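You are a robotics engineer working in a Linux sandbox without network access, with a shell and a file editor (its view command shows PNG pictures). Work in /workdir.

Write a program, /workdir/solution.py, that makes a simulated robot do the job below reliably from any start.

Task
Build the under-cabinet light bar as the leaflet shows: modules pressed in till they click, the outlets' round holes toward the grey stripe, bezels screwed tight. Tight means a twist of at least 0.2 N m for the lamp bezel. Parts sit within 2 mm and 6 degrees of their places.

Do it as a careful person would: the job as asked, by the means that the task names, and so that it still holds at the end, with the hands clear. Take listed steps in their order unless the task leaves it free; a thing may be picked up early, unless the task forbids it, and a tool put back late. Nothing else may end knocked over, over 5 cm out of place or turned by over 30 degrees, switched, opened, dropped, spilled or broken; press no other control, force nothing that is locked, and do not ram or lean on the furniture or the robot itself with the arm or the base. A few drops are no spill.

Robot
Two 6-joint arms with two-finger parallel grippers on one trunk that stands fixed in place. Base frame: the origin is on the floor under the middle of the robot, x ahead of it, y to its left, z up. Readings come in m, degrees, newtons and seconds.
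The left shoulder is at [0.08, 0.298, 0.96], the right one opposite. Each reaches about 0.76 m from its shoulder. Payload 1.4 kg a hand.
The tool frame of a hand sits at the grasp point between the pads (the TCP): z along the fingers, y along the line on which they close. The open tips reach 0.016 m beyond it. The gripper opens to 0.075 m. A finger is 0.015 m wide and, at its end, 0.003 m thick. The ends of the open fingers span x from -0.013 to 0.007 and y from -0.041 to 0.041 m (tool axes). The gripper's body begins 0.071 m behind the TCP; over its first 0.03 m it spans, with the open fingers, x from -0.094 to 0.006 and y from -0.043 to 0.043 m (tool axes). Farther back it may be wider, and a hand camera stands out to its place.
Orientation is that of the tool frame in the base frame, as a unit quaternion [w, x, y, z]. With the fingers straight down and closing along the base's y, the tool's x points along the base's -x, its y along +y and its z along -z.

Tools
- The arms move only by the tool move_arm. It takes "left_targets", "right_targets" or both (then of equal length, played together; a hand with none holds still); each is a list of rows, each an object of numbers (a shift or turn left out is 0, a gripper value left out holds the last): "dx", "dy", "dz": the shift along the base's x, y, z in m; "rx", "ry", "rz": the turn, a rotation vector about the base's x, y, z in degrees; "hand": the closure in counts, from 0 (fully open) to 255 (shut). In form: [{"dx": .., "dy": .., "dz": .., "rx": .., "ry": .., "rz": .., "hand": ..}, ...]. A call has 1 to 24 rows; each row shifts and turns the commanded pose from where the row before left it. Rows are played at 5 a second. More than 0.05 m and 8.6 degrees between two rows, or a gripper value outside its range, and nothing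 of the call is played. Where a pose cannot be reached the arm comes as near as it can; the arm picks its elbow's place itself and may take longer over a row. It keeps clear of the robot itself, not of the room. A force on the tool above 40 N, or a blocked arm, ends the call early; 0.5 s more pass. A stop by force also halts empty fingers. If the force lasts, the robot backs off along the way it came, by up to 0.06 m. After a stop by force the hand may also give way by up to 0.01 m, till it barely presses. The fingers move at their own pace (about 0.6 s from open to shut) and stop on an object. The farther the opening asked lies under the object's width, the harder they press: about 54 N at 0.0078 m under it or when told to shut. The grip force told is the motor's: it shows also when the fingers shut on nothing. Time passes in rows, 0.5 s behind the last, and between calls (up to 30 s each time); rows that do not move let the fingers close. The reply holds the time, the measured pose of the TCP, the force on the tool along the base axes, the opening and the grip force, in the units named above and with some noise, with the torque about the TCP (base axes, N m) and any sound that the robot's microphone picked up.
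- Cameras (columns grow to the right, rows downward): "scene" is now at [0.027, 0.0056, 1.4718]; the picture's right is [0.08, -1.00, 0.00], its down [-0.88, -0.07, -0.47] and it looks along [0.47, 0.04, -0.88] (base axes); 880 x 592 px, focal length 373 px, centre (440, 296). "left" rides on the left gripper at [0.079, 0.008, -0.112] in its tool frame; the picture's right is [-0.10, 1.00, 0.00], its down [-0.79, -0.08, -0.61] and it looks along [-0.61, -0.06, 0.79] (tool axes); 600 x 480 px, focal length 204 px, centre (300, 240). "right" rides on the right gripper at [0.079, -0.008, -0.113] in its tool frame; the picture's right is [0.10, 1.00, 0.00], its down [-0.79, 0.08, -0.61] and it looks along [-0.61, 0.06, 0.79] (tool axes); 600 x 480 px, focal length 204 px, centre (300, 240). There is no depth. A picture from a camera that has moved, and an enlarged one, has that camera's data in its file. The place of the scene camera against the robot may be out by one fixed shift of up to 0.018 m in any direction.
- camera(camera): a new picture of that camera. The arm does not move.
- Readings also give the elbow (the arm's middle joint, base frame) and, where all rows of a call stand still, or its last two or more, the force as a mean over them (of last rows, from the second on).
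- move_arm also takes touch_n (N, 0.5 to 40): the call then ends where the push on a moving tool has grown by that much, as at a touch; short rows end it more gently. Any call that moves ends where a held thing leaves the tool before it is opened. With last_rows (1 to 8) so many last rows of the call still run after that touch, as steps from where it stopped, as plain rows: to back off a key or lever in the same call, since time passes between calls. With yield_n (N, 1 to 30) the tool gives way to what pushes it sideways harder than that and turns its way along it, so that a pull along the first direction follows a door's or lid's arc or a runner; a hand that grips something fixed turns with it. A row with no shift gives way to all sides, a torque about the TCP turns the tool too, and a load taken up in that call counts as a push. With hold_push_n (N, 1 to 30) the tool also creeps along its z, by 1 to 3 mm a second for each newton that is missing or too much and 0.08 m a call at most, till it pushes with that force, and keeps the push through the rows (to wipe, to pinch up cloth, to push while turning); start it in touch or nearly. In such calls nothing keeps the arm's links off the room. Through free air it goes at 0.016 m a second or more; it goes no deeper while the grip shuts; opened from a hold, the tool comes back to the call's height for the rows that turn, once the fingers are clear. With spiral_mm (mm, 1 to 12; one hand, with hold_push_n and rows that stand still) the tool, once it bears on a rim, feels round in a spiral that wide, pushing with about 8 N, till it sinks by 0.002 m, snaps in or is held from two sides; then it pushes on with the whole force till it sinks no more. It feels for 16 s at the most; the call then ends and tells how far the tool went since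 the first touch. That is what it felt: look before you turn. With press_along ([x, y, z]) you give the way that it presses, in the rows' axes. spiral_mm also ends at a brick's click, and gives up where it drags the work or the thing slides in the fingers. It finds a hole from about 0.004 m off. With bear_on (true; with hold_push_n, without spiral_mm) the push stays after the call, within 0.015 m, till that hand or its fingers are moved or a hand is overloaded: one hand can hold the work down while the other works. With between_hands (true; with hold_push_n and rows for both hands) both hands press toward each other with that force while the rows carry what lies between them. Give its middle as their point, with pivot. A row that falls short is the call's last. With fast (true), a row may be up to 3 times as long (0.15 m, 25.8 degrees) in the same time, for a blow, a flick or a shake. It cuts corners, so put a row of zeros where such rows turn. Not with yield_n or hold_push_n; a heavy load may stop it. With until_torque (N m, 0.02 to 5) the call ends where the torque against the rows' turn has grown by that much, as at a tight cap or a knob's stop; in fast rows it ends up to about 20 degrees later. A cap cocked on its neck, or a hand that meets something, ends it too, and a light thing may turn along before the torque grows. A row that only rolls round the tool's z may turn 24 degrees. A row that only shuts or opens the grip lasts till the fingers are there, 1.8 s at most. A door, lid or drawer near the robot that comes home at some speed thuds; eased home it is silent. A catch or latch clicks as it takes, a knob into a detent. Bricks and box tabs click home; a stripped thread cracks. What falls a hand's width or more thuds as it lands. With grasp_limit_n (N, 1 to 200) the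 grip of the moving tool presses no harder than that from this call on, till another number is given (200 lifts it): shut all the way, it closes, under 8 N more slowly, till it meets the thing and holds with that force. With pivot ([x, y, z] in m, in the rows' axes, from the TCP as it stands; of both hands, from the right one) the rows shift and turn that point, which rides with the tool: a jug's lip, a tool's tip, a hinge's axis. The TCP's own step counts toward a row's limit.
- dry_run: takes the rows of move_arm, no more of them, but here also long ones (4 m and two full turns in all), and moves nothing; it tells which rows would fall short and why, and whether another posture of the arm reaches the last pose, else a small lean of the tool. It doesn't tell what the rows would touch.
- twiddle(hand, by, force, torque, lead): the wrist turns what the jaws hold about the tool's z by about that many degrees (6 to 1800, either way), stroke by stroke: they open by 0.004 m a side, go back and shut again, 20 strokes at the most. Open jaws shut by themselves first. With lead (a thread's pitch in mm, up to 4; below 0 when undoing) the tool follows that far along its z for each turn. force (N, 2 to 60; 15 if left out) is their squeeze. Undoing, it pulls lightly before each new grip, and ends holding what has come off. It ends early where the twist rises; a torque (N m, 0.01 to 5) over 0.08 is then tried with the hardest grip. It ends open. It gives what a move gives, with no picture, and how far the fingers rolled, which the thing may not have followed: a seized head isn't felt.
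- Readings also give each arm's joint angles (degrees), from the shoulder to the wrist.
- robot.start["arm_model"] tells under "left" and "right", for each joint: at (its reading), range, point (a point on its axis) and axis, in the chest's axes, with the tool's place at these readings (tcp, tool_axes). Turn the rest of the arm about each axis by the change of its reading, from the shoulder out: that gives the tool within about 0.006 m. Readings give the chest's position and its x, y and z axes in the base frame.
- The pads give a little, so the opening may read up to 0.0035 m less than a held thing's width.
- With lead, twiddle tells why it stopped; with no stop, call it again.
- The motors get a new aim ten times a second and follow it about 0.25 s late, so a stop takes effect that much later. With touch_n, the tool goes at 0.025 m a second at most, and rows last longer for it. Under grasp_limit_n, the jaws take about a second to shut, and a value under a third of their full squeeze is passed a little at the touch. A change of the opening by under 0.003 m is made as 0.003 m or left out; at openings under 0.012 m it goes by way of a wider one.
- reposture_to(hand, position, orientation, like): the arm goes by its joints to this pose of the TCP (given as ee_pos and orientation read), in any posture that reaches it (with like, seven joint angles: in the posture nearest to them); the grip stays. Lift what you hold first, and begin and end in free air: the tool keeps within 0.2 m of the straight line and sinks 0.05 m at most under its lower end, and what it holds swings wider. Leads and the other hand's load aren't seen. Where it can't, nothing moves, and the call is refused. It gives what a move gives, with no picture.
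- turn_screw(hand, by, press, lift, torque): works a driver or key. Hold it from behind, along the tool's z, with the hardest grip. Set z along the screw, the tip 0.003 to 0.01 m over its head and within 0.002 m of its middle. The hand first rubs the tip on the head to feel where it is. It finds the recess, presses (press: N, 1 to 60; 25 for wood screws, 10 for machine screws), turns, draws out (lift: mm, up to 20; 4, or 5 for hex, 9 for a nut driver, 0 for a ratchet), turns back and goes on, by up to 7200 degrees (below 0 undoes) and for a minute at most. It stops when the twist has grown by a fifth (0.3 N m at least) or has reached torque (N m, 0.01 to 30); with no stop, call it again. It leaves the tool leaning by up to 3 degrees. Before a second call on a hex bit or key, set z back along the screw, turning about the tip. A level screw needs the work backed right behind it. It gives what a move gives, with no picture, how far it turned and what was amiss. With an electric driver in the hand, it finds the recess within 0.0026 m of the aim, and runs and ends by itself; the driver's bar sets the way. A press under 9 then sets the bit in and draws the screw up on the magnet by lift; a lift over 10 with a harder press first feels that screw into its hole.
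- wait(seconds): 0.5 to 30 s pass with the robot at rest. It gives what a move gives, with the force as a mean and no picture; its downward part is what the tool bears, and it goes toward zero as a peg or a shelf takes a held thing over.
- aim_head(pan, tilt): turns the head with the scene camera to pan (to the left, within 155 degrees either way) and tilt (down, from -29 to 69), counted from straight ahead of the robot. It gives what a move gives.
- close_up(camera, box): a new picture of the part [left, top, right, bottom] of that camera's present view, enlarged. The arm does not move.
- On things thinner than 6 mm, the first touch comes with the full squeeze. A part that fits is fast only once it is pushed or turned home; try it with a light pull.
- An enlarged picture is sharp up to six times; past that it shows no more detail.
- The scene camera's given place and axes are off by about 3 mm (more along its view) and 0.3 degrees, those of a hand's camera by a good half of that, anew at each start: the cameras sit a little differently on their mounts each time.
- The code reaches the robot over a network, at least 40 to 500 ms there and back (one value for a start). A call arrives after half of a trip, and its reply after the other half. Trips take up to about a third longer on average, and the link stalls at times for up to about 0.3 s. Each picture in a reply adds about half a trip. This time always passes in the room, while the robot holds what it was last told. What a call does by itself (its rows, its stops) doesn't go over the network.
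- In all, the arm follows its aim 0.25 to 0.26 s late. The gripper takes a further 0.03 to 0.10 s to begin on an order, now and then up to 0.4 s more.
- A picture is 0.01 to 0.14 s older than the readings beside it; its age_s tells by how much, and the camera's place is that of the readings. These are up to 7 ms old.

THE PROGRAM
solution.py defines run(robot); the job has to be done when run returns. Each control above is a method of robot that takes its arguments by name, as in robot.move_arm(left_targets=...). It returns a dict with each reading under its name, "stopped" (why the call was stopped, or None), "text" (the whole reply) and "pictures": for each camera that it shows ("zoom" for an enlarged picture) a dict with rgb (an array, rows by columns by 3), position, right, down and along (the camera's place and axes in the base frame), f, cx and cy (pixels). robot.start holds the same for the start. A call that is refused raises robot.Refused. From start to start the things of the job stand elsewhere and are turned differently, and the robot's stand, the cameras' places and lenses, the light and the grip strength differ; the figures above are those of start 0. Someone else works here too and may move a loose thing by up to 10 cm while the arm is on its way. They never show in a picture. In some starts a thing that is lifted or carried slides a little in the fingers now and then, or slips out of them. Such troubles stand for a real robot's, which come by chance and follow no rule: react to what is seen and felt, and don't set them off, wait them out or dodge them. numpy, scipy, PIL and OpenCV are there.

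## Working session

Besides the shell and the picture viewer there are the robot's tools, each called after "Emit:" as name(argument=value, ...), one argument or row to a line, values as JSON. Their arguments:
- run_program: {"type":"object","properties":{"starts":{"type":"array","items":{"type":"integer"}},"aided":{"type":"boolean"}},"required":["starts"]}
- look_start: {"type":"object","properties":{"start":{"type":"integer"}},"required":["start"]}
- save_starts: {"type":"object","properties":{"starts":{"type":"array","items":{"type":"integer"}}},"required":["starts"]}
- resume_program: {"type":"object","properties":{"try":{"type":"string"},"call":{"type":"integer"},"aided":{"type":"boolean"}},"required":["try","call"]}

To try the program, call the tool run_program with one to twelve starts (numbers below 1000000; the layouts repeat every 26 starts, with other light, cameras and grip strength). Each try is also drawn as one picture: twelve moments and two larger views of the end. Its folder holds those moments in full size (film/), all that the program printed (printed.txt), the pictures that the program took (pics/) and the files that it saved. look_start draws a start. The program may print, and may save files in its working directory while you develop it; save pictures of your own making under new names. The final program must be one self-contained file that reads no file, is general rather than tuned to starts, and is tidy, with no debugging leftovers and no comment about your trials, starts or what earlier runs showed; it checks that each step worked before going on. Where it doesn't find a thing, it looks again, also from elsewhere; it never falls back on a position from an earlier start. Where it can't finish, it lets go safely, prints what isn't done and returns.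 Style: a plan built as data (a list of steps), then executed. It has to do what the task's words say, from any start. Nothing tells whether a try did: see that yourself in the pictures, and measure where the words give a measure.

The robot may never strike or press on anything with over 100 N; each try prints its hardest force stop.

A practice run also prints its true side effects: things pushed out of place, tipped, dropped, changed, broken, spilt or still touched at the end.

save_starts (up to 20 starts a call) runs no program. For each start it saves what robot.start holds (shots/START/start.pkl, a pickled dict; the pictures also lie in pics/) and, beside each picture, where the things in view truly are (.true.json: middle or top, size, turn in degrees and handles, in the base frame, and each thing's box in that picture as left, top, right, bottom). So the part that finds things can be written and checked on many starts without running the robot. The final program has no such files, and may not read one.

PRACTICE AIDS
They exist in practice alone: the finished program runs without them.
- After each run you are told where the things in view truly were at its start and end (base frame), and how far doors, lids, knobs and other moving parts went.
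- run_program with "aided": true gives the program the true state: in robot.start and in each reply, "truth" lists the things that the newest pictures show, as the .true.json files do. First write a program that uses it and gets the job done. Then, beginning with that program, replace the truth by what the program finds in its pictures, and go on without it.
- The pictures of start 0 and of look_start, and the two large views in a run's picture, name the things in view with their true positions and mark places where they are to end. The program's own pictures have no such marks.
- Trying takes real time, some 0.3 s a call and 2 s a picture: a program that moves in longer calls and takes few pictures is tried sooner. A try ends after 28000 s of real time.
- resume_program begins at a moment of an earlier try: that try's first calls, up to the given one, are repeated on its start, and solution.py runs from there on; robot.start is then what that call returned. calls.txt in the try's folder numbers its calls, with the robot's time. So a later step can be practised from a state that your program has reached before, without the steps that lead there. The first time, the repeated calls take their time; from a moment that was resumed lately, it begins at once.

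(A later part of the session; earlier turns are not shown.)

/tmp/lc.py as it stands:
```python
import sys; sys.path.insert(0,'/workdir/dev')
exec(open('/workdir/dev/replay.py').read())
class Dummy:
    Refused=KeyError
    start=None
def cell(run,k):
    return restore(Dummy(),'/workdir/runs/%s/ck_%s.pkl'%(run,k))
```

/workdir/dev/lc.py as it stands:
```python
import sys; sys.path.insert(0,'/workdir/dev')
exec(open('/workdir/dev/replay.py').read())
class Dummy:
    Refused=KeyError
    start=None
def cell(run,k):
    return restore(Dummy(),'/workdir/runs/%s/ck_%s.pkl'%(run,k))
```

```bash
cd /workdir; cat dev/t_plan.py; cat dev/t_sweep.py; sed -n 1,330p runs/043_start16/out.txt | cut -c1-200 | grep -v "stray?\|examine" | sed -n 1,200p
```

```text
exec(open('/workdir/dev/lc.py').read())
cells=pickle.load(open('/workdir/dev/cells.pkl','rb')); rng=np.random.default_rng(int(sys.argv[1]))
import builtins
def log(*a): pass
for s in sorted(cells):
    if len(sys.argv)>2 and str(s) not in sys.argv[2:]: continue
    name,st,cov,M=cells[s]; c=cell(name,0); tr=c.tracker; tr.state,tr.cov=st.copy(),cov; t=time.time(); msg=[]
    c.parts=[Part(p.kind,M@p.pose@upright(0,0,0,rng.uniform(0,360) if int(sys.argv[1]) else 0),checked=True) for p in c.parts]; c.mishaps=[]
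    c.leaflet=M@c.leaflet; bar=tr.bar()
    def tag(p,g): return '%s%s%d'%(p.kind[:3],g.side[0].upper(),g.tilt)+('' if is_square(p.form,g) else '[s%d b%d -%d]'%(skew_of(p.form,g.heading),g.bank,g.short))+('(%.0f)'%g.cost if g.cost>11 else '')
    def put(p,g,step):
        gp=grasp_pose(p.kind,g.heading-skew_of(p.kind,g.heading),g.tilt,0,g.short); r=c.room(without=p); on=onward_costs(r,step,p.form,bar)
        for lean in (0,6,12,20):
            cost,place=choose_spot(r,bar,g.side,p.kind,inverse(gp),on,lean)
            if cost<NOWHERE: break
        msg.append(tag(p,g)+'>'+('%.0f'%cost if cost>6 else '')+('L%d'%lean if lean else ''))
        if place is not None: p.pose=upright(*place[:2,3],TABLE_Z,yaw_of(place))
    for step in c.plan:
        if step.kind in ('lamp','reflector'):
            for _ in range(6):
                p,g=next(c.hemmed_in(),(None,None))
                if p is None: break
                if g.cost>=NOWHERE: msg.append('g:%s:FAIL'%p.kind); p.pose=upright(.3,0,.74); continue
                msg.append('g:'); put(p,g,next(x for x in reversed(c.plan) if x.kind==p.kind))
        for hop in range(4):
            p,g=c.choose(step); r=c.room(without=p); on=onward_costs(r,step,p.form,bar)
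            if g.cost>=NOWHERE: msg.append('%s:FAIL'%p.kind); break
            gp=grasp_pose(p.kind,g.heading-skew_of(p.kind,g.heading),g.tilt)
            mc=step.costs(r,g.side,bar,np.array([upright(0,0,0,a)@gp for a in np.arange(SYMMETRY[p.kind])*360/SYMMETRY[p.kind]])).min()
            if mc<detour_cost(p.kind,on)+(g.tilt/30)**2+1+3*hop and is_square(p.form,g): msg.append(tag(p,g)+('m%.0f'%mc if mc>4 else '')); break
            put(p,g,step)
        c.parts.remove(p); c.done.add(step.name); c.take_stock()
    print(s,'%.0fs'%(time.time()-t),st[[57,60]],*msg,flush=True)
exec(open('/workdir/dev/lc.py').read())
cells=pickle.load(open('/workdir/dev/cells.pkl','rb'))
def log(*a): pass
anyhow=dict.fromkeys(SIDES,0)
for s in sorted(cells):
  for sh in map(int,sys.argv[1:]):
    name,st,cov,M=cells[s]; c=cell(name,0); tr=c.tracker; tr.state,tr.cov=st.copy(),cov; t=time.time()
    for a in SIDES if sh else (): tr.state[SHIFT_STATE[a]]=(sh,0,0)
    c.parts=[Part(p.kind,M@p.pose,checked=True) for p in c.parts]; c.mishaps=[]; c.leaflet=M@c.leaflet
    built=assembled([o for o in c.plan if o.kind not in ROUND]); bar=tr.bar(); msg=[]
    for k in range(6):
        sw=next(c.sweeps(built),None)
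        if sw is None: break
        p,g=c.choose(sw); on=onward_costs(sw.room,sw,'cover',bar); side=min(SIDES,key=lambda a:on[a].min()); ang,poses=square_grasps('cover'); j=on[side].argmin()
        w=sw.way_costs(side,poses[j][None]); price,start,shift=sw.ways[side][w.argmin()]
        msg.append('%s%s %s tilt %d (ok %s) cost %.1f shift %s first grasp %s %d %.0f;'%(sw.part.kind,rel(sw.part.pose)[:2].round(),side[0],ang[j,1],ang[on[side]<100,1].min(),w.min(),(shift[:2]*1000).round(),g.side[0],g.tilt,g.cost))
        sw.part.pose=shifted(sw.part.pose,shift-SWEEP_GAP*unit(shift))
    worst=max((choose_grasp(c.room(p,[(built,bar)]),p.form,p.pose,anyhow).cost,p.kind) for p in c.parts)
    print(s,tr.state[[57,60]].round(),'%.0fs'%(time.time()-t),*msg,'worst %.0f %s'%worst,flush=True)
  23 calibrated {'left': np.int64(6), 'right': np.int64(6)} [525.2 120.4  -0. ] [-6.8 -7.7 -9.9  0.2 -0.1  0.1]
  30 head: bar 0.91 0.91 [525.2 120.5  -0. ] [525.2 120.5  -0. ]
  30 survey 18 cover(398,-211) cover(321,440) outlet(674,-40) outlet(659,84) usb(565,-178) switch(294,73) lamp(723,416) lamp(414,225) lamp(633,23) reflector(402,-137) reflector(287,316) reflector(410,
  30 CKPT 0 t=41
  30 ===== left end cover
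  30 far lamp [723.5 416.4] 1005.5000094732246 [166, 190]
  30 choose cover [ 321.4  440.9 -100. ] left [  1.6  36.  180.   33.    0.    0. ]
  35   look 0.81 [-0.6 -2.7 -0.   0.  -0.   0.6] bar 0.00 [525.5 120.4  -0.1]
  35   sighted cover [-0.6 -2.7 -0.   0.  -0.   0.6] facing 2.71
  35   settle [-2.9 -3.  14.3]
  36   settle [-0.8  1.7 -1.2]
  38   look 0.80 [-0.8 -2.1 -0.   0.  -0.   0.7]
  38   settle [-0.1  2.6 -0.8]
  39   shut 14.8
  41   look 0.91 [-0.6 -0.5  0.4 -1.1  0.3  0.2]
  41   mount cost 1.3 of 9.2 held [ 0.8  0.2  0.8  1.  -0.  -0.4]
  41   sweep [712.8 462.1 754.1 -13.3 -59.8 144.4] [-25.4 -54.4  -0. ]
  46   look 0.81 [-0.5 -0.3  0.5 -0.7  0.1  0.1]
  47   look 0.86 [-1.7  0.  -0.   0.  -0.   0. ]
  47   swept from [-1.7  0.  -0. ]
  48   settle [0.3 1.7 1.4]
  50   swept to [ 3.   5.4 -5.2  0.  -0.5 -0.1] [9.0, 0.7, -4.3]
  52   look 0.77 [-0.4 -0.2  0.6 -0.6  0.   0.1]
  57   look 0.81 [-0.1 -0.5  0.5 -1.1  0.7  0.1]
  61   set down [ 0.2  0.1  3.6 -0.   0.9  0.3]
  73 head: bar 0.91 0.91 [525.3 120.4  -0.1] [525.3 120.4  -0.1]
  73 survey 18 cover(398,-211) cover(315,-95) outlet(673,-40) outlet(659,84) usb(565,-178) switch(295,73) lamp(696,358) lamp(415,225) lamp(632,23) reflector(402,-137) reflector(288,316) reflector(410,
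  73 choose cover [316.  -95.1  40. ] left [ 1.2 36.   0.  12.   0.   0. ]
  78   look 0.11 [-0. -0. -0.  0.  0. -0.] bar 0.57 [525.3 120.5  -0.1]
left end cover: the cover isn't where it was
  78 CKPT t1 t=154
  91 head: bar 0.91 0.91 [525.3 120.4  -0.1] [525.3 120.5  -0.1]
  91 survey 18 cover(398,-211) cover(227,-124)! outlet(673,-40) outlet(659,84) usb(565,-178) switch(295,73) lamp(696,358) lamp(415,225) lamp(632,23) reflector(402,-137) reflector(288,316) reflector(41
  91 ===== left end cover
  91 choose cover [ 398.3 -211.7   16.8] right [ 7. 36.  0.  0.  0.  0.]
  96   look 0.93 [-0.6 -0.5 -0.   0.   0.  -0.7] bar 0.81 [525.4 120.6  -0. ]
  96   sighted cover [-0.6 -0.5 -0.   0.   0.  -0.7] facing 1.90
  96   settle [ 2.5  2.3 15.9]
  97   settle [-1.1  0.8  1.7]
  99   look 0.79 [-0.6 -0.5 -0.   0.  -0.  -0.6]
  99   settle [-0.9 -2.   1. ]
 100   shut 14.8
 102   look 0.93 [-0.2 -0.3  0.3 -0.4  0.   0.2]
 102   mount cost 1018.4 of 8.0 held [ 1.2  0.   0.7 -0.4 -0.1  0.2]
 106   look 0.79 [-0.2 -0.3  0.2 -0.8  0.   0.2]
 110   set down [ 0.  -1.2  1.3 -0.4 -0.  -0.3]
 111 choose cover [ 317.6 -139.2  -20.3] left [ 0.2 36.   0.  15.   0.   0. ]
 120   look 0.74 [-0.  -0.7 -0.   0.   0.  -0.2] bar 0.88 [525.4 120.5  -0. ]
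 120   sighted cover [-0.  -0.7 -0.   0.   0.  -0.2] facing 2.39
 120   settle [ 1.4  4.9 12.7]
 121   settle [1.7 3.5 2.2]
 122   settle [-1.2 -1.   1.4]
 124   look 0.79 [-0.  -0.7 -0.   0.   0.  -0.1]
 124   settle [ 0.3 -1.8  2.2]
 125   settle [ 0.5 -1.2  1.1]
 126   shut 14.8
 128   look 0.87 [0.1 0.5 0.4 0.2 0.1 0.9]
 128   mount cost 1000.0 of 11.2 held [ 1.3 -0.3  2.6  0.4 -0.1  0.8]
 133   look 0.75 [ 0.3  0.5  0.2  0.1 -0.3  0.8]
 137   set down [-2.8  1.3 -1.5 -0.1  0.6 -0.1]
 138 choose cover [433.  380.8   9.9] left [ 0. 36.  0. 12.  0.  0.]
 143   look 0.75 [ 2.2 -1.3 -0.   0.   0.  -0.2] bar 0.90 [525.2 120.7  -0. ]
 143   sighted cover [ 2.2 -1.3 -0.   0.   0.  -0.2] facing -0.08
 143   settle [-1.   1.  17.9]
 144   settle [-2.2  0.8 -1.4]
 146   look 0.86 [ 2.1 -1.3 -0.   0.   0.  -0.2]
 146   settle [-0.9 -0.1 -1.4]
 147   shut 14.8
 149   look 0.87 [ 0.3  0.3  0.   0.3 -0.2  0.5]
 149   mount cost 1004.5 of 14.2 held [ 2.7 -0.1  2.6  0.4  0.5  0.4]
 153   look 0.78 [ 0.3  0.1  0.  -0.  -0.2  0.4]
 157   set down [-3.4 -1.6 -0.1 -0.3  0.5 -0.1]
 158 choose cover [432.9 377.8   9.9] left [ 0. 36.  0. 12.  0.  0.]
 163   look 0.69 [ 0.   0.4 -0.   0.   0.   0.1] bar 0.91 [525.2 120.7  -0. ]
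 163   sighted cover [ 0.   0.4 -0.   0.   0.   0.1] facing 0.67
 163   settle [-0.6 -1.2 17.2]
 164   settle [-0.2 -1.3  0.1]
 166   look 0.79 [-0.1  0.4 -0.   0.  -0.   0.2]
 166   settle [ 0.9 -0.3  0.2]
 167   shut 14.8
 169   look 0.86 [ 0.5  0.3 -0.2  0.3 -0.2  0.6]
 169   mount cost 0.0 of 17.2 held [ 0.2 -0.1  0.8  0.4  0.1  0.5]
 174   look 0.77 [ 0.6  0.5 -0.4  0.8 -0.4  0.6] bar 0.86 [525.3 120.5   0.1]
 175   settle [0.5 1.5 2.1]
 176   settle [0.2 1.7 0.9]
 178   bear [-12.4  -0.6  26.6  -0.5  -6.4   0.1] [-0.  -1.8 -3. ]
 179   bear [ 4.  -0.4 26.5 -0.5 -7.7 -0.1] [ 1.6 -1.8 -3. ]
 180   bear [ 8.2 -0.3 27.  -1.1 -1.9 -0.1] [-0.  -1.8 -3. ]
 181   sunk [ 7.9  1.1 27.  -0.6 -1.4  0. ] 0.0
 184   look 0.86 [ 0.5  0.5 -0.1  0.5 -0.1  0.4] bar 0.85 [524.3 121.3   0. ]
 184   in? [ 9.3 -0.  29.  -1.1 -1.2 -0.1]
 190   look 0.76 [ 0.5  0.4 -0.3  0.4 -0.3  0.6] bar 0.86 [525.1 121.1   0.1]
 191   settle [-1.2  2.9  0.3]
 192   settle [-1.1  1.7 -2. ]
 194   bear [-10.3  -1.6  27.   -0.3  -6.7  -0.2] [ 0.  -1.8 -3. ]
 195   bear [-0.7 -1.8 26.9 -0.2 -7.5 -0.3] [ 1.6 -1.8 -3. ]
 196   bear [ 3.  -1.5 26.8 -0.3 -8.1 -0.3] [ 2.3 -1.8 -3. ]
 197   bear [ 5.3 -1.9 27.6 -0.9 -1.8 -0.4] [ 0.  -1.8 -3. ]
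 198   sunk [ 4.9 -0.7 27.4 -0.4 -1.5 -0.3] 0.0
 201   look 0.87 [ 0.4  0.5 -0.   0.4 -0.1  0.4] bar 0.84 [524.2 121.   -0.1]
 201   in? [ 6.2  0.4 29.4 -0.3 -1.5 -0.2]
 207   look 0.80 [ 0.7  0.6 -0.4  0.8 -0.5  0.6] bar 0.86 [525.  121.2   0.1]
 208   settle [-2.8  1.6 -1.6]
 210   settle [2.4 0.5 4.3]
 211   settle [2.  0.6 2.4]
 213   bear [-9.7 -1.4 27.5 -0.4 -7.3 -0. ] [-0.  -1.8 -3. ]
 214   bear [-1.5 -1.  27.4 -0.5 -7.8 -0.1] [ 1.6 -1.8 -3. ]
 215   bear [-0.9 -1.  27.4 -0.5 -7.9 -0.1] [ 2.3 -1.8 -3. ]
 216   bear [ 5.1 -1.1 27.4 -0.4 -8.9 -0.1] [ 3.  -1.8 -3. ]
 217   bear [ 4.5 -1.6 28.3 -1.1 -1.6 -0.1] [-0.  -1.8 -3. ]
 218   sunk [ 4.  -0.3 28.2 -0.6 -1.4 -0.1] 0.0
 221   look 0.82 [ 0.5  0.5 -0.1  0.5 -0.1  0.5] bar 0.85 [524.8 121.   -0.1]
 221   in? [ 3.2  0.5 29.2 -1.  -1.2 -0. ]
 227   look 0.83 [ 0.8  0.  -0.4 -0.3 -0.5  0.6] bar 0.86 [525.1 120.9   0.1]
 228   settle [-0.9  3.3 -0. ]
 229   settle [-0.8 -0.6 -1. ]
 231   bear [-12.3  -1.8  27.1  -0.5  -6.7  -0.1] [-0.  -1.8 -3. ]
 232   bear [ 3.5 -1.7 26.7 -0.4 -7.8 -0.2] [ 1.6 -1.8 -3. ]
 233   bear [ 3.5 -1.8 27.6 -0.8 -1.3 -0.3] [-0.  -1.8 -3. ]
 234   sunk [ 3.2 -0.6 27.5 -0.6 -0.9 -0.3] 0.0
 237   look 0.88 [ 0.5  0.5 -0.1  0.5 -0.2  0.5] bar 0.85 [524.5 121.1  -0.1]
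 237   in? [ 3.7  0.3 29.7  0.3 -0.8 -0.2]
 243   look 0.83 [ 0.8  0.  -0.4 -0.3 -0.5  0.6] bar 0.86 [525.  120.9   0.1]
 244   settle [-1.9  2.2  0.2]
 246   bear [-11.3  -1.7  26.7  -0.4  -6.6  -0.3] [-0.  -1.8 -3. ]
 247   bear [ 6.2 -1.8 26.5 -0.4 -7.9 -0.4] [ 1.6 -1.8 -3. ]
 248   bear [10.4 -2.  27.4 -0.9 -2.  -0.5] [-0.  -1.8 -3. ]
 249   sunk [10.2 -0.9 27.4 -0.4 -1.9 -0.4] 0.0
 252   look 0.86 [ 0.5  0.5 -0.1  0.5 -0.2  0.5] bar 0.84 [523.6 120.8  -0. ]
 252   in? [12.5  0.3 29.5  0.4 -1.9 -0.4]
 258   look 0.74 [ 0.6  0.5 -0.2  0.6 -0.4  0.5] bar 0.88 [524.8 120.9   0.1]
 259   settle [-1.5  0.8  2.5]
 260   settle [-0.7  1.   0.1]
 262   bear [-13.5  -1.6  26.6  -0.5  -6.9  -0.1] [-0.  -1.8 -3. ]
 263   bear [ 2.1 -1.3 26.8 -0.3 -8.1 -0.3] [ 1.6 -1.8 -3. ]
 264   bear [ 6.7 -1.3 27.5 -0.6 -1.8 -0.3] [-0.  -1.8 -3. ]
 265   sunk [ 6.4 -0.2 27.6 -0.5 -1.  -0.1] 0.0
 268   look 0.79 [ 0.6  0.5 -0.1  0.6 -0.2  0.5] bar 0.84 [524.5 121.8  -0. ]
 268   in? [ 6.8  0.5 29.4 -0.4 -1.  -0.1]
left end cover: the cover doesn't go into its seat
 269 CKPT t2 t=440
 274   look 0.78 [ 0.6  0.5 -0.2 -0.  -0.3  1. ]
 278   set down [-2.8  1.3  0.  -0.2  0.2  0.3]
 289 head: bar 0.91 0.91 [525.2 120.6  -0. ] [525.2 120.6  -0. ]
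 289 survey 18 cover(431,380) cover(227,-124)! outlet(673,-40) outlet(659,85) usb(565,-178) switch(295,73) lamp(415,226) lamp(696,359) lamp(632,23) reflector(401,-137) reflector(288,317) reflector(410
 289 ===== left end cover
 289 choose cover [431.6 380.6  10. ] left [ 1. 36.  0. 30.  0.  0.]
 293   look 0.77 [-0.6  0.  -0.   0.   0.  -0.3] bar 0.87 [525.2 120.6  -0. ]
 293   sighted cover [-0.6  0.  -0.   0.   0.  -0.3] facing 1.21
 293   settle [-0.5  0.7 15.1]
 294   settle [ 1.7  0.7 -0.4]
 296   look 0.73 [-0.5  0.  -0.   0.   0.  -0.3]
 296   settle [ 1.  -1.4  0.7]
 297   shut 14.8
 299   look 0.75 [ 0.3 -0.   0.1 -0.3  0.  -0.1]
 299   mount cost 1.0 of 9.0 held [ 0.5 -0.1  0.5 -0.3 -0.2  0.1]
 304   look 0.78 [ 0.5 -0.2 -0.  -0.4 -0.3 -0.2] bar 0.85 [525.5 120.6   0.1]
 305   settle [0.5 1.5 1. ]
 307   bear [-12.3  -2.4  21.9  -0.6  -6.4  -0.2] [-0.  -1.8 -3. ]
 308   bear [-3.4 -2.1 21.9 -0.4 -7.1 -0.4] [ 1.6 -1.8 -3. ]
 309   bear [-3.1 -2.1 22.1 -0.5 -7.2 -0.4] [ 2.3 -1.8 -3. ]
 310   bear [-1.2 -2.  22.3 -0.5 -7.5 -0.4] [ 3.  -1.8 -3. ]
 311   bear [ 1.9 -2.  20.6 -0.5 -8.1 -0.4] [ 3.7 -1.8 -3. ]
 312   bear [ 2.4 -1.9 20.9 -0.4 -8.2 -0.4] [ 4.4 -1.8 -3. ]
 313   bear [ 0.1 -2.2 14.4 -0.6 -1.2 -0.4] [ 1.2 -1.8 -3. ]
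 314   sunk [-0.8 -0.9 10.9 -0.3 -0.9 -0.1] 0.0
 317   look 0.80 [-0.3  0.7  0.5  0.6  0.2  0.4] bar 0.83 [525.  121.5   0.1]
 317   in? [-0.5  0.9 12.1  0.8 -0.6  0.7]
 323   look 0.57 [-0.2  1.7 -1.3  3.4 -0.3  0. ] bar 0.87 [525.2 121.1   0.2]
 323   sits [-0.2  1.7  0.7  3.4 -0.3  0. ]
 323 CKPT 1 t=522
 323 ===== right end cover
 323 choose cover [ 227.2 -124.9   41.8] left [ 10.2  36.  180.   48.    0.    0. ]
 334   look 0.84 [-0.3  0.8 -0.   0.   0.  -0.3] bar 0.81 [524.4 121.1  -0. ]
 334   sighted cover [-0.3  0.8 -0.   0.   0.  -0.3] facing 1.00
 334 choose cover [ 224.9 -123.7   40.9] left [ 10.1  36.  180.   45.    0.    0. ]
 343   look 0.82 [-1.6  0.3  0.   0.   0.   0.6] bar 0.00 [524.5 121.1  -0. ]
 343   sighted cover [-1.6  0.3  0.   0.   0.   0.6] facing 2.61
 343   settle [-1.3 -1.4 13.5]
 344   settle [-0.4  1.   1. ]
 346   look 0.86 [-1.5 -0.2  0.   0.   0.   0.4]
 346   settle [-1.  -2.4 -0.6]
 347   shut 14.8
 349   look 0.85 [-0.9 -0.6  0.7  0.4  0.3  0.9]
 349   mount cost 1007.3 of 10.2 held [ 3.2 -0.7  0.6  0.3  0.2  1. ]
 354   look 0.79 [-0.1 -0.2  0.8  0.2  0.2  0.3]
 358   set down [-1.7 -0.   4.1  0.   0.3 -0.3]
 359 choose cover [ 305.1 -135.3  129.7] right [  0.8  36.  180.   15.    0.    0. ]
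 368   look 0.80 [ 1.4 -0.8 -0.   0.  -0.  -0.8] bar 0.81 [524.6 121.1   0. ]
 368   sighted cover [ 1.4 -0.8 -0.   0.  -0.  -0.8] facing 2.53
 368   settle [ 0.7 -4.3 13.3]
 369   settle [1.4 2.3 1. ]
 371   look 0.88 [ 1.6 -0.8 -0.   0.  -0.  -0.8]
 371   settle [1.3 0.3 1.1]
 372   shut 14.8
 374   look 0.89 [ 0.1 -0.1  0.1 -0.1 -0.  -0.3]
 374   mount cost 0.2 of 11.2 held [-1.6 -0.1 -0.3  0.  -0.3 -0.3]
 379   look 0.79 [ 0.8  1.2  1.   2.4 -1.1 -0.3] bar 0.95 [525.1 121.1  -0.1]
 380   settle [-1.8  0.7 -4.4]
 382   settle [-0.  -0.3  2.4]
```

```bash
cd /workdir; grep -n -i "cover\|rail" src/b_shapes.py | head -30; cd runs/043_start16/fits; python /workdir/dev/sheet.py /tmp/s.png 400 0174_look.jpg 0184_look.jpg 0201_look.jpg 0317_look.jpg
```

```text
185:def cover_shape():
276:          "cover": cover_shape(), "lamp": lamp_shape(), "reflector": reflector_shape(), "lens": lens_shape(),
281:MARKED = ("cover", "usb", "switch", "bezel")
301:    if kind == "cover":
336:    add_fall("cover", "on end", (1, 0, 0), (24, 0, 17), angle=80)
337:    add_fall("cover", "on its other end", (-1, 0, 0), (-24, 0, 17), angle=80)
339:        add_fall("cover", way, up, (24, 0, 15), "on end", 90)
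```

View /tmp/s.png

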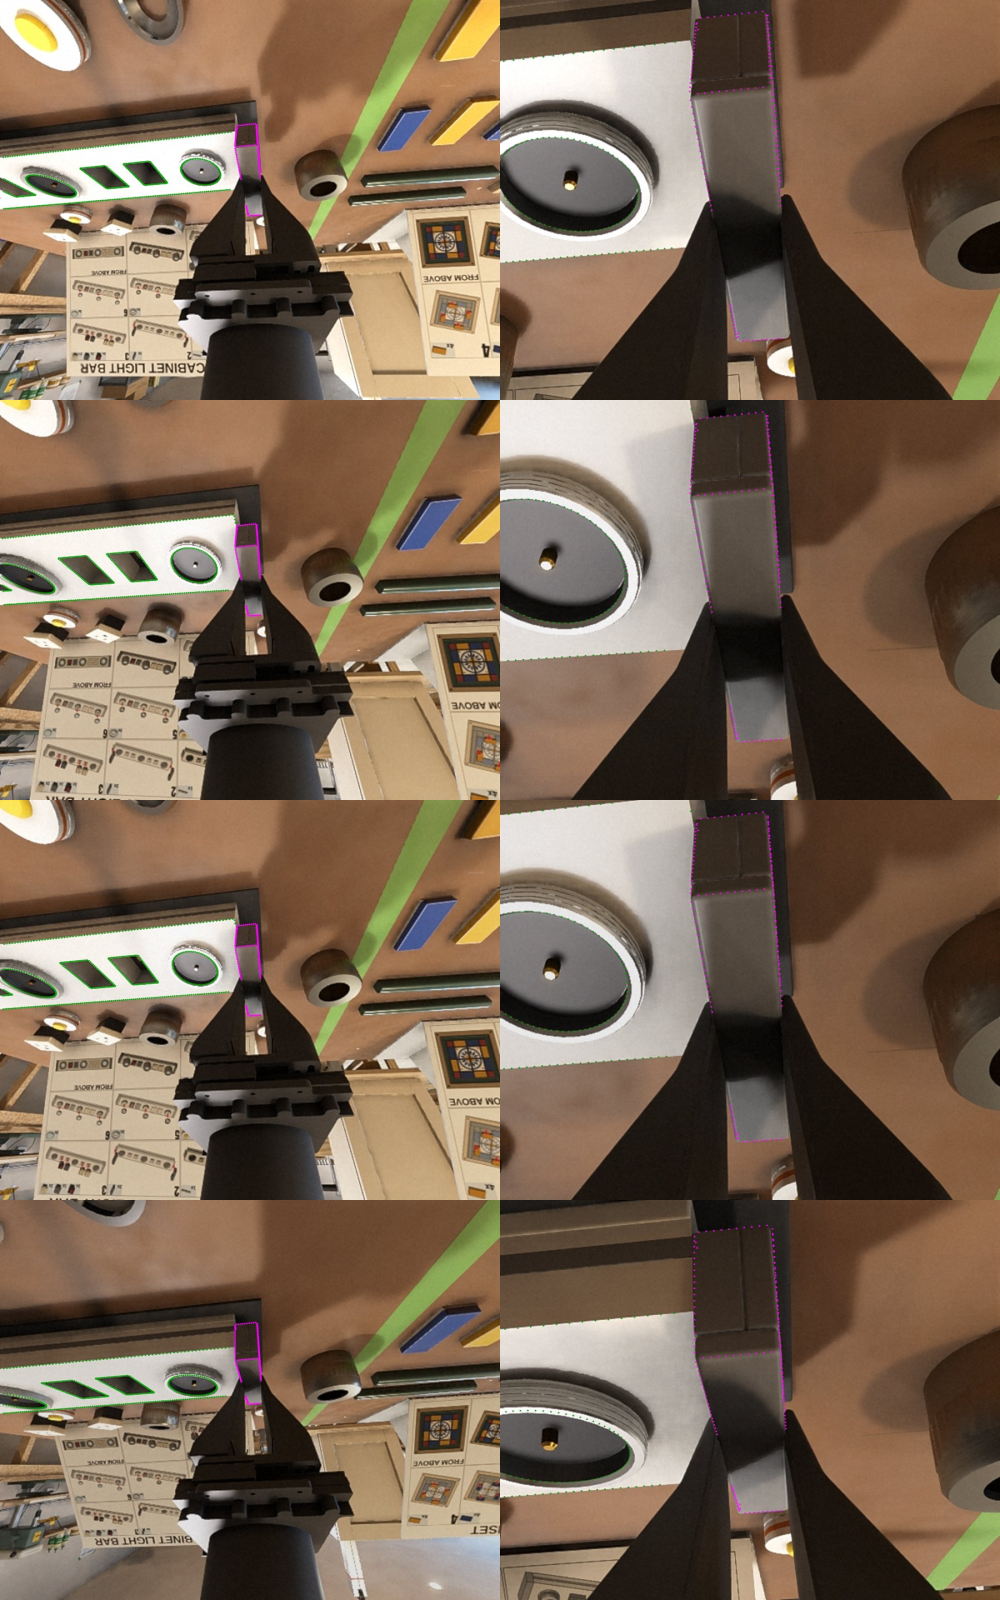

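```bash
cd /workdir; sed -n 183,200p src/b_shapes.py; grep -n "def bar_shape" -A22 src/b_shapes.py; cat > /tmp/t2.py <<'EOF'
import glob,re
for r in ('036','037','038','042','043'):
  for d in sorted(glob.glob('/workdir/runs/%s_start*'%r)):
    on=False; seq=[]; last=None
    for l in open(d+'/out.txt'):
        if '=====' in l: on='cover' in l; name=l.split('=====')[1].strip()[:5]
        if not on: continue
        nums=lambda s:[float(x) for x in re.findall(r'-?\d+\.\d*',s)]
        if 'choose' in l: ch=l.split(']')[1].split()[0][0]+'%d'%nums(l.split('[')[2])[3]
        if 'settle' in l: last=nums(l)
        if ' bear ' in l: seq.append(nums(l))
        if 'in?' in l and seq:
            e=nums(l); print(d[-11:],name,ch,'settle',last,'first',seq[0][:3],seq[0][3:5],'-> x',[s[0] for s in seq[1:]],'z',[s[2] for s in seq[1:]],'in?',e[:3],'OK' if e[2]<17 else 'FAIL'); seq=[]
EOF
python /tmp/t2.py | cut -c1-230
```

```text
def cover_shape():
    """The slot opens toward -y."""
    shape = Shape()
    shape.block(40.05, 7.75, 0.2, 29.9, fillet=0.65, bottom=0)
    shape.line((-40, 7.75, 0.2), (40, 7.75, 0.2))
    for x in (-1, 1):
        shape.line((40 * x, -7.75, 0.2), (40 * x, 7.75, 0.2))
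        shape.line((40 * x, -7.75, 0.2), (12.75 * x, -7.75, 0.2))
    shape.samples[abs(shape.samples[:, 4]) > 0.5, 11] = 3
    return shape


def lamp_shape():
    shape = Shape()
    shape.cone(19.4, 0, 19.4, 15.6)
    shape.cone(8.5, 15.6, 7.2, 20.6)
159:def bar_shape():
160-    """The housing; its origin is the middle of its top."""
161-    shape = Shape()
162-    shape.box((-40, 40), (-BAR_END, BAR_END), (-32, 0))
163-    shape.rectangle(0, 0, 0, 40, BAR_END, 1, step=2.5)
164-    for y in POCKETS:
165-        shape.rectangle(0, y, 0, 17.5, 14.5, -1)
166-    for y in SOCKETS:
167-        shape.circle(20, 5.8, -1, y=y)
168-        shape.cone(24, 0, 23.5, 5.8, y=y, outline=False)
169-    return shape
170-
171-
172-def module_shape(kind):
173-    shape = Shape()
174-    shape.block(17.2, 14.2, 1.4, 21.2, top=0)
175-    shape.block(21.05, 17.5, 21.2, 32.05, fillet=1.5)
176-    if kind == "switch":
177-        shape.box((-13, 13), (-8.9, 8.9), (32, 35))
178-        shape.rectangle(0, 0, 35, 13, 8.9, weight=0.3)
179-    if kind == "usb":
180-        for x in (-6.8, 6.8):
181-            shape.rectangle(x, 0, 32.05, 2.4, 6.85, weight=0.2)
036_start36 left  l18 settle [0.8, 0.3, 1.6] first [-4.8, -1.3, 26.7] [-0.2, -6.6] -> x [-0.9, 4.3, -2.7] z [26.6, 26.8, 9.9] in? [12.2, 0.2, 28.6] FAIL
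036_start36 left  l18 settle [-1.3, 1.2, -2.0] first [-8.0, -1.9, 20.9] [-0.2, -6.2] -> x [-1.8, -1.2, 1.7, 1.7, 2.4, -6.7] z [20.9, 21.0, 20.8, 20.8, 20.8, 7.5] in? [-0.1, 0.2, 17.3] FAIL
036_start36 left  l18 settle [2.0, -0.7, 2.1] first [-7.0, -11.9, 29.5] [-1.8, -6.8] -> x [-4.9, -4.6, 2.3, -18.8] z [30.2, 30.4, 31.8, 0.2] in? [11.5, -19.9, 30.9] FAIL
036_start36 left  l18 settle [1.4, 0.4, 0.5] first [-8.2, -0.4, 21.1] [-0.3, -6.3] -> x [-5.6, -5.0, 1.6, -2.5] z [21.0, 21.3, 16.9, 8.4] in? [0.3, 0.3, 13.1] OK
036_start36 right r18 settle [-0.6, 0.8, -1.0] first [-6.9, 2.3, 21.4] [0.5, -6.2] -> x [-3.7, -3.2, 1.4, 1.7, 0.4] z [21.2, 21.3, 19.3, 19.3, 8.1] in? [-0.9, 0.6, 8.7] OK
036_start37 left  l12 settle [-1.8, 1.1, 0.8] first [-4.8, -0.9, 26.1] [-0.5, -6.6] -> x [0.3, 5.0, 4.6] z [26.0, 26.1, 27.0] in? [5.9, 0.7, 29.6] FAIL
036_start37 left  l12 settle [0.6, 0.6, 0.7] first [-3.7, -1.8, 26.7] [-0.2, -6.9] -> x [0.4, 4.9, 4.6] z [26.7, 26.7, 27.6] in? [5.1, 0.3, 29.6] FAIL
036_start37 left  l12 settle [-1.0, 0.8, 0.3] first [-5.3, -1.9, 26.6] [-0.2, -6.8] -> x [-1.0, -0.3, 5.7, 5.0] z [26.7, 26.7, 26.9, 27.5] in? [5.8, 1.0, 29.6] FAIL
036_start37 left  l12 settle [-0.3, 1.2, 1.9] first [-8.9, -1.2, 21.9] [-0.3, -6.0] -> x [-3.1, 0.9, 0.0] z [21.9, 20.5, 14.3] in? [-0.3, 1.2, 9.4] OK
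036_start37 right r12 settle [0.1, -0.3, 0.7] first [-4.8, 1.2, 26.7] [0.2, -6.8] -> x [-0.9, 1.2, 5.3, 5.2] z [26.7, 26.8, 27.0, 27.6] in? [-6.3, 0.3, 29.0] FAIL
036_start37 right r12 settle [-0.1, -0.1, 0.3] first [-7.1, 1.7, 21.9] [0.4, -6.2] -> x [-0.9, 1.0, 1.3, 0.9] z [21.6, 19.6, 19.6, 13.4] in? [0.7, 1.0, 9.3] OK
036_start38 left  l12 settle [0.3, 0.7, 1.7] first [-4.3, -1.5, 27.0] [-0.1, -6.8] -> x [-3.8, -3.4, 5.4, 5.2] z [27.1, 27.3, 27.1, 27.6] in? [4.8, 0.6, 29.8] FAIL
036_start38 left  l12 settle [-1.2, 1.0, -0.3] first [-7.7, -0.9, 21.1] [-0.6, -6.0] -> x [-4.9, 0.2, -1.3] z [20.9, 16.9, 9.7] in? [-0.0, 0.9, 11.0] OK
036_start38 right r21 settle [0.3, 0.3, 1.1] first [-8.3, 2.1, 20.5] [0.4, -6.1] -> x [-4.3, -1.7, 0.1, 0.4, 0.8, -0.0] z [20.8, 20.9, 20.5, 20.2, 20.1, 11.4] in? [-1.2, 0.4, 12.3] OK
036_start52 left  l9 settle [-1.8, 1.2, 0.3] first [-8.1, -1.6, 22.3] [-0.3, -6.3] -> x [-7.2, -4.4, 1.8, -1.4] z [22.4, 22.5, 16.1, 11.2] in? [-0.3, -0.1, 11.9] OK
036_start52 right r12 settle [-0.5, -0.0, -1.1] first [-6.8, 1.5, 21.6] [0.2, -6.0] -> x [-1.9, 0.1, -1.4] z [21.6, 17.8, 11.5] in? [0.1, 1.3, 13.4] OK
037_start26 left  l9 settle [-0.6, 1.4, 1.4] first [-10.7, -0.8, 22.8] [-0.4, -6.3] -> x [-4.9, -3.7, 0.3, -2.4] z [22.7, 22.8, 15.4, 12.0] in? [-0.8, 0.4, 11.0] OK
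037_start26 right r15 settle [0.4, 0.2, 0.2] first [-11.2, 1.2, 21.2] [0.4, -6.2] -> x [-3.9, -1.9, 0.8, 1.0, -0.1] z [21.4, 21.5, 19.7, 19.7, 10.9] in? [-1.2, 0.2, 10.8] OK
037_start28 left  l9 settle [0.1, 0.3, 0.4] first [-9.8, -0.7, 26.0] [-0.6, -6.8] -> x [-9.1, -8.7, -7.9, -7.2, -0.3, -0.4] z [25.9, 26.0, 26.0, 26.1, 27.3, 25.0] in? [-1.1, 0.6, 25.0] FAIL
037_start28 left  l9 settle [-0.2, -0.2, 0.5] first [-9.4, -1.2, 25.7] [-0.2, -6.7] -> x [-3.7, -3.4, -2.9, -1.8, 13.5, 13.2] z [26.0, 26.2, 26.0, 26.4, 30.2, 26.0] in? [13.9, 0.2, 25.8] FAIL
037_start28 left  l9 settle [-1.4, 1.7, 1.2] first [-10.6, -1.4, 25.8] [-0.3, -6.7] -> x [-9.4, -9.0, -8.6, -8.2, 5.2, 4.1] z [25.9, 26.0, 25.9, 26.0, 28.7, 25.8] in? [4.3, 0.7, 25.6] FAIL
037_start28 left  l9 settle [-0.4, 1.1, -1.8] first [-11.4, -1.0, 25.4] [-0.2, -6.6] -> x [-10.2, -9.8, -3.9, 0.1, 0.8, 2.4] z [25.3, 25.4, 26.2, 26.9, 27.2, 25.1] in? [3.1, -0.0, 25.3] FAIL
037_start28 left  l9 settle [-0.3, 0.9, -0.2] first [-7.3, -1.5, 26.0] [-0.5, -6.6] -> x [-6.3, -2.3, -1.7, 8.1, 7.8] z [25.9, 26.4, 26.5, 28.7, 25.3] in? [8.3, 0.4, 25.8] FAIL
037_start28 left  l9 settle [-0.3, 0.3, -0.2] first [-11.8, -1.4, 25.1] [-0.4, -6.5] -> x [-7.4, -5.1, 4.5, 4.1] z [25.2, 25.6, 27.5, 24.3] in? [4.2, 0.9, 25.5] FAIL
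037_start28 left  l27 settle [-0.2, 0.2, 1.5] first [-8.8, -0.9, 27.9] [-0.6, -7.0] -> x [-5.3, -1.3] z [21.8, 22.6] in? [-1.6, 0.9, 24.3] FAIL
037_start28 right r9 settle [-1.5, -1.5, -0.0] first [-8.2, 1.2, 22.8] [0.2, -6.4] -> x [-1.4, -1.9] z [16.7, 11.9] in? [2.5, 0.5, 13.5] OK
037_start29 left  l12 settle [-1.1, 0.8, 0.7] first [-7.9, -1.6, 26.6] [-0.2, -6.7] -> x [-0.2, 4.0, 4.1] z [26.8, 26.6, 27.5] in? [5.9, 0.7, 29.3] FAIL
037_start29 left  l12 settle [-0.5, -0.3, 0.1] first [-8.3, -0.7, 26.4] [-0.4, -6.7] -> x [-0.4, 4.7, 5.6] z [26.6, 26.7, 27.7] in? [6.3, 0.9, 29.1] FAIL
037_start29 left  l12 settle [-0.0, 1.7, 1.4] first [-13.0, -1.0, 22.8] [-0.3, -6.5] -> x [-4.1, -3.7, 0.1, -2.7] z [22.9, 22.9, 16.7, 12.7] in? [-0.8, 1.1, 12.0] OK
037_start29 right r42 settle [-2.3, -0.1, 0.5] first [-11.3, 1.4, 21.4] [-0.1, -6.3] -> x [-5.0, -4.1, -2.9, -1.4, -0.5, -1.9] z [21.8, 21.9, 22.1, 22.0, 22.1, 17.5] in? [1.1, 1.4, 12.0] OK
037_start33 left  l21 settle [0.5, 2.2, 1.6] first [-8.2, -2.0, 26.6] [-0.2, -6.8] -> x [1.1, 2.2, 5.5, 5.6] z [26.5, 26.6, 26.5, 27.2] in? [6.6, 0.8, 29.4] FAIL
037_start33 left  l21 settle [-1.5, 1.0, 0.0] first [-11.4, -1.6, 20.9] [-0.4, -6.0] -> x [-1.2, -0.3, 0.2, 0.3] z [20.6, 18.7, 18.9, 12.9] in? [1.4, 1.0, 14.5] OK
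037_start33 right r21 settle [0.7, -1.8, -0.8] first [-9.2, 2.0, 22.6] [0.2, -6.5] -> x [-1.4, 1.2, 1.0] z [22.6, 17.8, 11.8] in? [0.4, 0.4, 11.1] OK
038_start59 left  l21 settle [-1.2, 1.8, -0.7] first [-13.9, -1.7, 21.8] [-0.0, -6.3] -> x [-2.1, -2.6] z [18.2, 12.0] in? [0.9, 1.0, 12.9] OK
038_start59 right r21 settle [0.7, -0.5, 1.9] first [-10.2, 0.8, 28.0] [0.7, -7.0] -> x [0.2, 1.3, 3.6, 6.3] z [27.9, 28.2, 28.2, 29.4] in? [-6.0, 0.6, 29.4] FAIL
038_start59 right r21 settle [-0.2, -1.4, -0.7] first [-13.4, 1.6, 21.8] [0.2, -6.2] -> x [-0.2, 0.7, 1.0, 1.1] z [20.9, 20.6, 20.7, 14.4] in? [-0.1, 1.0, 11.3] OK
038_start62 left  l18 settle [-0.3, 0.0, 0.0] first [-12.6, -1.8, 21.4] [-0.1, -6.2] -> x [0.3, 2.6, -9.2] z [21.5, 17.5, 3.2] in? [0.3, 0.6, 11.8] OK
038_start62 right r21 settle [0.1, -0.4, -0.6] first [-12.8, 2.2, 21.9] [0.2, -6.3] -> x [-2.5, -1.4, 0.3, -2.1] z [21.9, 22.0, 13.9, 10.9] in? [-0.2, -0.2, 10.3] OK
038_start63 left  l12 settle [0.5, 0.8, 1.4] first [-11.6, -0.6, 26.7] [-0.3, -6.7] -> x [0.3, 1.4, 7.3, 7.1] z [26.9, 27.1, 27.1, 27.9] in? [7.2, 0.1, 29.4] FAIL
038_start63 left  l12 settle [1.7, 1.7, 0.2] first [-9.4, -2.5, 27.3] [-0.2, -7.1] -> x [0.5, 5.3, 4.9] z [27.2, 27.7, 28.0] in? [5.5, -0.1, 29.6] FAIL
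038_start63 left  l12 settle [0.4, 0.6, 1.1] first [-13.5, -2.4, 27.0] [-0.5, -6.6] -> x [-2.3, 0.7, 4.6, 4.2] z [27.3, 27.3, 27.4, 28.1] in? [5.1, 0.2, 29.5] FAIL
038_start63 left  l12 settle [-1.8, 1.7, -1.8] first [-14.8, -2.3, 21.5] [-0.3, -6.2] -> x [-1.6, 0.5, 1.2, -0.8] z [21.6, 21.5, 20.5, 14.2] in? [-0.6, 0.9, 12.1] OK
038_start63 right r12 settle [-0.1, 0.9, 1.3] first [-11.3, 0.1, 27.4] [-0.0, -6.9] -> x [-5.3, -4.5, -4.1, 3.7, 3.1] z [27.2, 27.5, 27.7, 27.3, 28.3] in? [-3.2, 0.4, 28.9] FAIL
038_start63 right r12 settle [0.8, -1.3, 1.1] first [-13.2, -0.0, 21.8] [0.3, -6.2] -> x [0.4, 0.7] z [19.0, 12.4] in? [-0.1, 0.7, 13.6] OK
038_start64 left  l18 settle [-0.2, 1.3, 1.3] first [-11.1, -0.2, 26.5] [-0.0, -6.9] -> x [3.5, 4.3] z [26.2, 26.9] in? [4.7, 1.0, 29.1] FAIL
038_start64 left  l18 settle [-1.4, 1.3, -1.9] first [-10.4, -1.0, 26.1] [-0.8, -6.7] -> x [3.8, 5.8] z [25.9, 26.3] in? [5.8, 1.4, 29.1] FAIL
038_start64 left  l18 settle [-1.3, 0.9, -1.0] first [-14.1, -0.8, 26.1] [-0.1, -6.5] -> x [0.9, 2.3, 3.1] z [26.0, 26.2, 26.7] in? [3.3, 1.5, 29.3] FAIL
038_start64 left  l18 settle [0.9, 0.8, -0.7] first [-15.5, 0.0, 21.9] [-0.1, -6.4] -> x [-3.7, -3.2, -0.3, 2.8, 0.3] z [22.0, 22.1, 22.0, 17.4, 11.2] in? [-0.6, 1.5, 11.6] OK
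038_start64 right r24 settle [0.4, -0.8, 1.9] first [-12.9, 2.8, 21.4] [0.2, -6.3] -> x [-6.0, -5.4, -3.4, -1.8, 2.3, -0.2] z [21.1, 21.3, 21.3, 21.9, 18.3, 10.7] in? [-1.1, -0.1, 10.1] OK
042_start62 left  l27 settle [-0.6, 0.9, -0.6] first [-13.9, -0.9, 21.8] [0.2, -6.2] -> x [0.9, 0.6] z [18.6, 14.4] in? [-0.1, 0.8, 14.0] OK
042_start62 right r21 settle [-1.7, 0.1, 1.7] first [-11.7, -0.5, 28.8] [-0.1, -6.4] -> x [-0.1, 0.1] z [16.3, 14.6] in? [0.8, 1.5, 14.0] OK
042_start63 left  l12 settle [-1.0, 0.5, -0.8] first [-12.5, -0.8, 26.9] [-0.5, -6.6] -> x [-0.2, 2.1, 6.1, 5.9] z [26.9, 27.1, 27.1, 28.0] in? [6.5, -0.1, 29.5] FAIL
042_start63 left  l12 settle [-0.8, 2.3, -1.4] first [-14.2, -1.5, 21.5] [-0.1, -6.2] -> x [-2.5, 0.6, 0.9, 0.6] z [21.8, 20.0, 20.0, 14.2] in? [0.5, 1.0, 13.0] OK
042_start63 right r12 settle [0.2, -0.2, 1.5] first [-13.6, 0.9, 21.7] [-0.2, -6.2] -> x [-3.8, -3.4, -2.7, 2.1, -0.4] z [21.6, 21.7, 21.9, 18.1, 9.9] in? [0.4, 0.9, 9.7] OK
042_start83 left  l12 settle [0.6, 0.2, 0.6] first [-12.9, -1.3, 22.7] [-0.2, -6.5] -> x [-5.5, -5.3, -1.0, 1.2, -1.0] z [22.7, 22.8, 22.6, 19.3, 11.1] in? [-0.3, 0.7, 10.5] OK
042_start83 right r18 settle [-0.1, 0.8, 3.6] first [-5.1, 0.7, 28.0] [0.3, -8.2] -> x [6.7, 16.6] z [28.5, 29.6] in? [-18.7, -5.1, 28.9] FAIL
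042_start83 right r18 settle [0.6, -2.0, 1.1] first [-12.9, 0.1, 21.9] [0.5, -6.5] -> x [-3.9, -2.5, -0.3, -1.5] z [21.9, 21.8, 18.0, 11.8] in? [0.3, 0.9, 11.8] OK
042_start90 left  l18 settle [-0.6, 1.1, -0.1] first [-11.5, -1.6, 21.4] [-0.4, -6.1] -> x [0.6, 1.1, 1.2] z [20.0, 19.9, 14.0] in? [-0.4, 0.5, 10.0] OK
042_start90 right r24 settle [-1.6, 0.4, -0.4] first [-11.6, 1.8, 26.3] [0.2, -6.8] -> x [0.6, 2.2, 4.5, 5.8] z [26.2, 26.9, 26.8, 26.9] in? [-6.8, 0.1, 29.4] FAIL
042_start90 right r24 settle [1.0, 0.2, 1.2] first [-12.3, 1.9, 21.3] [0.2, -6.3] -> x [-1.1, -1.5] z [16.1, 11.5] in? [0.3, 0.6, 12.5] OK
043_start13 left  l39 settle [-0.4, 0.5, 1.8] first [-11.1, -1.9, 28.1] [-0.0, -7.1] -> x [0.2, 0.5, 0.8, 2.7, 4.5, 3.6] z [28.0, 28.1, 28.5, 28.8, 29.4, 29.1] in? [4.8, 0.1, 32.0] FAIL
043_start13 left  l39 settle [-1.2, 0.7, -1.1] first [-11.6, -1.7, 24.9] [-0.5, -6.6] -> x [-1.5, -1.7] z [18.5, 16.4] in? [-1.1, 0.6, 12.8] OK
043_start14 left  l9 settle [-0.3, 1.6, 0.6] first [-11.1, -2.3, 27.2] [-0.4, -6.7] -> x [-0.2, 0.1, 5.1, 4.7] z [27.5, 27.8, 27.5, 28.5] in? [5.3, 0.2, 29.3] FAIL
043_start14 left  l9 settle [-0.6, 1.3, 1.6] first [-12.0, -2.7, 26.8] [-0.4, -6.8] -> x [0.3, 0.8, 6.8, 6.4] z [27.1, 27.3, 27.3, 28.2] in? [7.0, -0.8, 29.2] FAIL
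043_start14 left  l9 settle [-1.0, 1.0, 0.5] first [-14.5, -0.8, 23.7] [-0.4, -6.2] -> x [-3.1, 1.4, 0.8] z [23.5, 20.1, 12.9] in? [1.0, 0.1, 11.2] OK
043_start14 right r9 settle [0.1, 0.1, 0.7] first [-11.3, 1.1, 27.3] [0.0, -6.8] -> x [1.4, 3.3, 3.2] z [26.9, 27.0, 28.0] in? [-3.3, -0.1, 29.4] FAIL
043_start14 right r9 settle [-2.1, -1.4, 1.5] first [-10.5, -0.0, 27.7] [0.5, -6.9] -> x [2.3, 5.6, 6.1] z [27.6, 27.7, 28.8] in? [-8.1, 0.8, 29.7] FAIL
043_start14 right r9 settle [-0.2, -2.1, 1.9] first [-12.3, 1.0, 27.6] [0.2, -6.9] -> x [-6.6, -4.8, 2.8, 2.1] z [27.6, 27.6, 27.6, 28.3] in? [-2.3, 0.9, 29.3] FAIL
043_start14 right r9 settle [-1.7, -1.2, -1.4] first [-15.2, 0.7, 21.5] [0.2, -6.1] -> x [-0.2, 0.0, -0.1] z [19.6, 18.9, 13.1] in? [2.7, 1.3, 11.0] OK
043_start15 left  l12 settle [-0.2, -1.1, 1.7] first [-11.3, -0.3, 27.8] [-0.3, -6.7] -> x [-2.1, -1.7, 4.5, 3.4] z [27.7, 27.9, 27.8, 29.2] in? [3.0, 0.9, 29.6] FAIL
043_start15 left  l12 settle [1.6, 1.1, 1.2] first [-9.3, -0.2, 27.3] [-0.2, -7.2] -> x [4.1, 4.0] z [27.0, 28.7] in? [3.8, 1.3, 29.7] FAIL
043_start15 left  l12 settle [-0.3, 1.2, 0.8] first [-10.6, -0.7, 28.3] [-0.5, -7.0] -> x [1.5, 2.0] z [28.1, 30.1] in? [3.7, 0.7, 30.3] FAIL
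043_start15 left  l12 settle [0.1, 2.3, 1.8] first [-14.9, -0.9, 21.9] [-0.5, -6.2] -> x [-0.1, 0.4, 0.8] z [19.9, 19.8, 14.7] in? [-0.0, 0.9, 12.3] OK
043_start15 right r15 settle [-0.7, -1.7, -0.9] first [-13.1, 0.6, 21.3] [0.2, -6.3] -> x [-0.2, 0.2, 1.2] z [19.1, 19.1, 12.8] in? [-0.9, 0.5, 13.8] OK
043_start16 left  l12 settle [0.2, 1.7, 0.9] first [-12.4, -0.6, 26.6] [-0.5, -6.4] -> x [4.0, 8.2] z [26.5, 27.0] in? [9.3, -0.0, 29.0] FAIL
043_start16 left  l12 settle [-1.1, 1.7, -2.0] first [-10.3, -1.6, 27.0] [-0.3, -6.7] -> x [-0.7, 3.0, 5.3] z [26.9, 26.8, 27.6] in? [6.2, 0.4, 29.4] FAIL
043_start16 left  l12 settle [2.0, 0.6, 2.4] first [-9.7, -1.4, 27.5] [-0.4, -7.3] -> x [-1.5, -0.9, 5.1, 4.5] z [27.4, 27.4, 27.4, 28.3] in? [3.2, 0.5, 29.2] FAIL
043_start16 left  l12 settle [-0.8, -0.6, -1.0] first [-12.3, -1.8, 27.1] [-0.5, -6.7] -> x [3.5, 3.5] z [26.7, 27.6] in? [3.7, 0.3, 29.7] FAIL
043_start16 left  l12 settle [-1.9, 2.2, 0.2] first [-11.3, -1.7, 26.7] [-0.4, -6.6] -> x [6.2, 10.4] z [26.5, 27.4] in? [12.5, 0.3, 29.5] FAIL
043_start16 left  l12 settle [-0.7, 1.0, 0.1] first [-13.5, -1.6, 26.6] [-0.5, -6.9] -> x [2.1, 6.7] z [26.8, 27.5] in? [6.8, 0.5, 29.4] FAIL
043_start16 left  l30 settle [0.5, 1.5, 1.0] first [-12.3, -2.4, 21.9] [-0.6, -6.4] -> x [-3.4, -3.1, -1.2, 1.9, 2.4, 0.1] z [21.9, 22.1, 22.3, 20.6, 20.9, 14.4] in? [-0.5, 0.9, 12.1] OK
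043_start16 right r15 settle [-0.8, -1.8, -0.6] first [-12.0, 0.8, 22.8] [0.1, -6.3] -> x [-1.7, -0.4, 0.0, -0.2] z [21.5, 20.6, 20.7, 13.7] in? [0.4, 0.4, 8.9] OK
```

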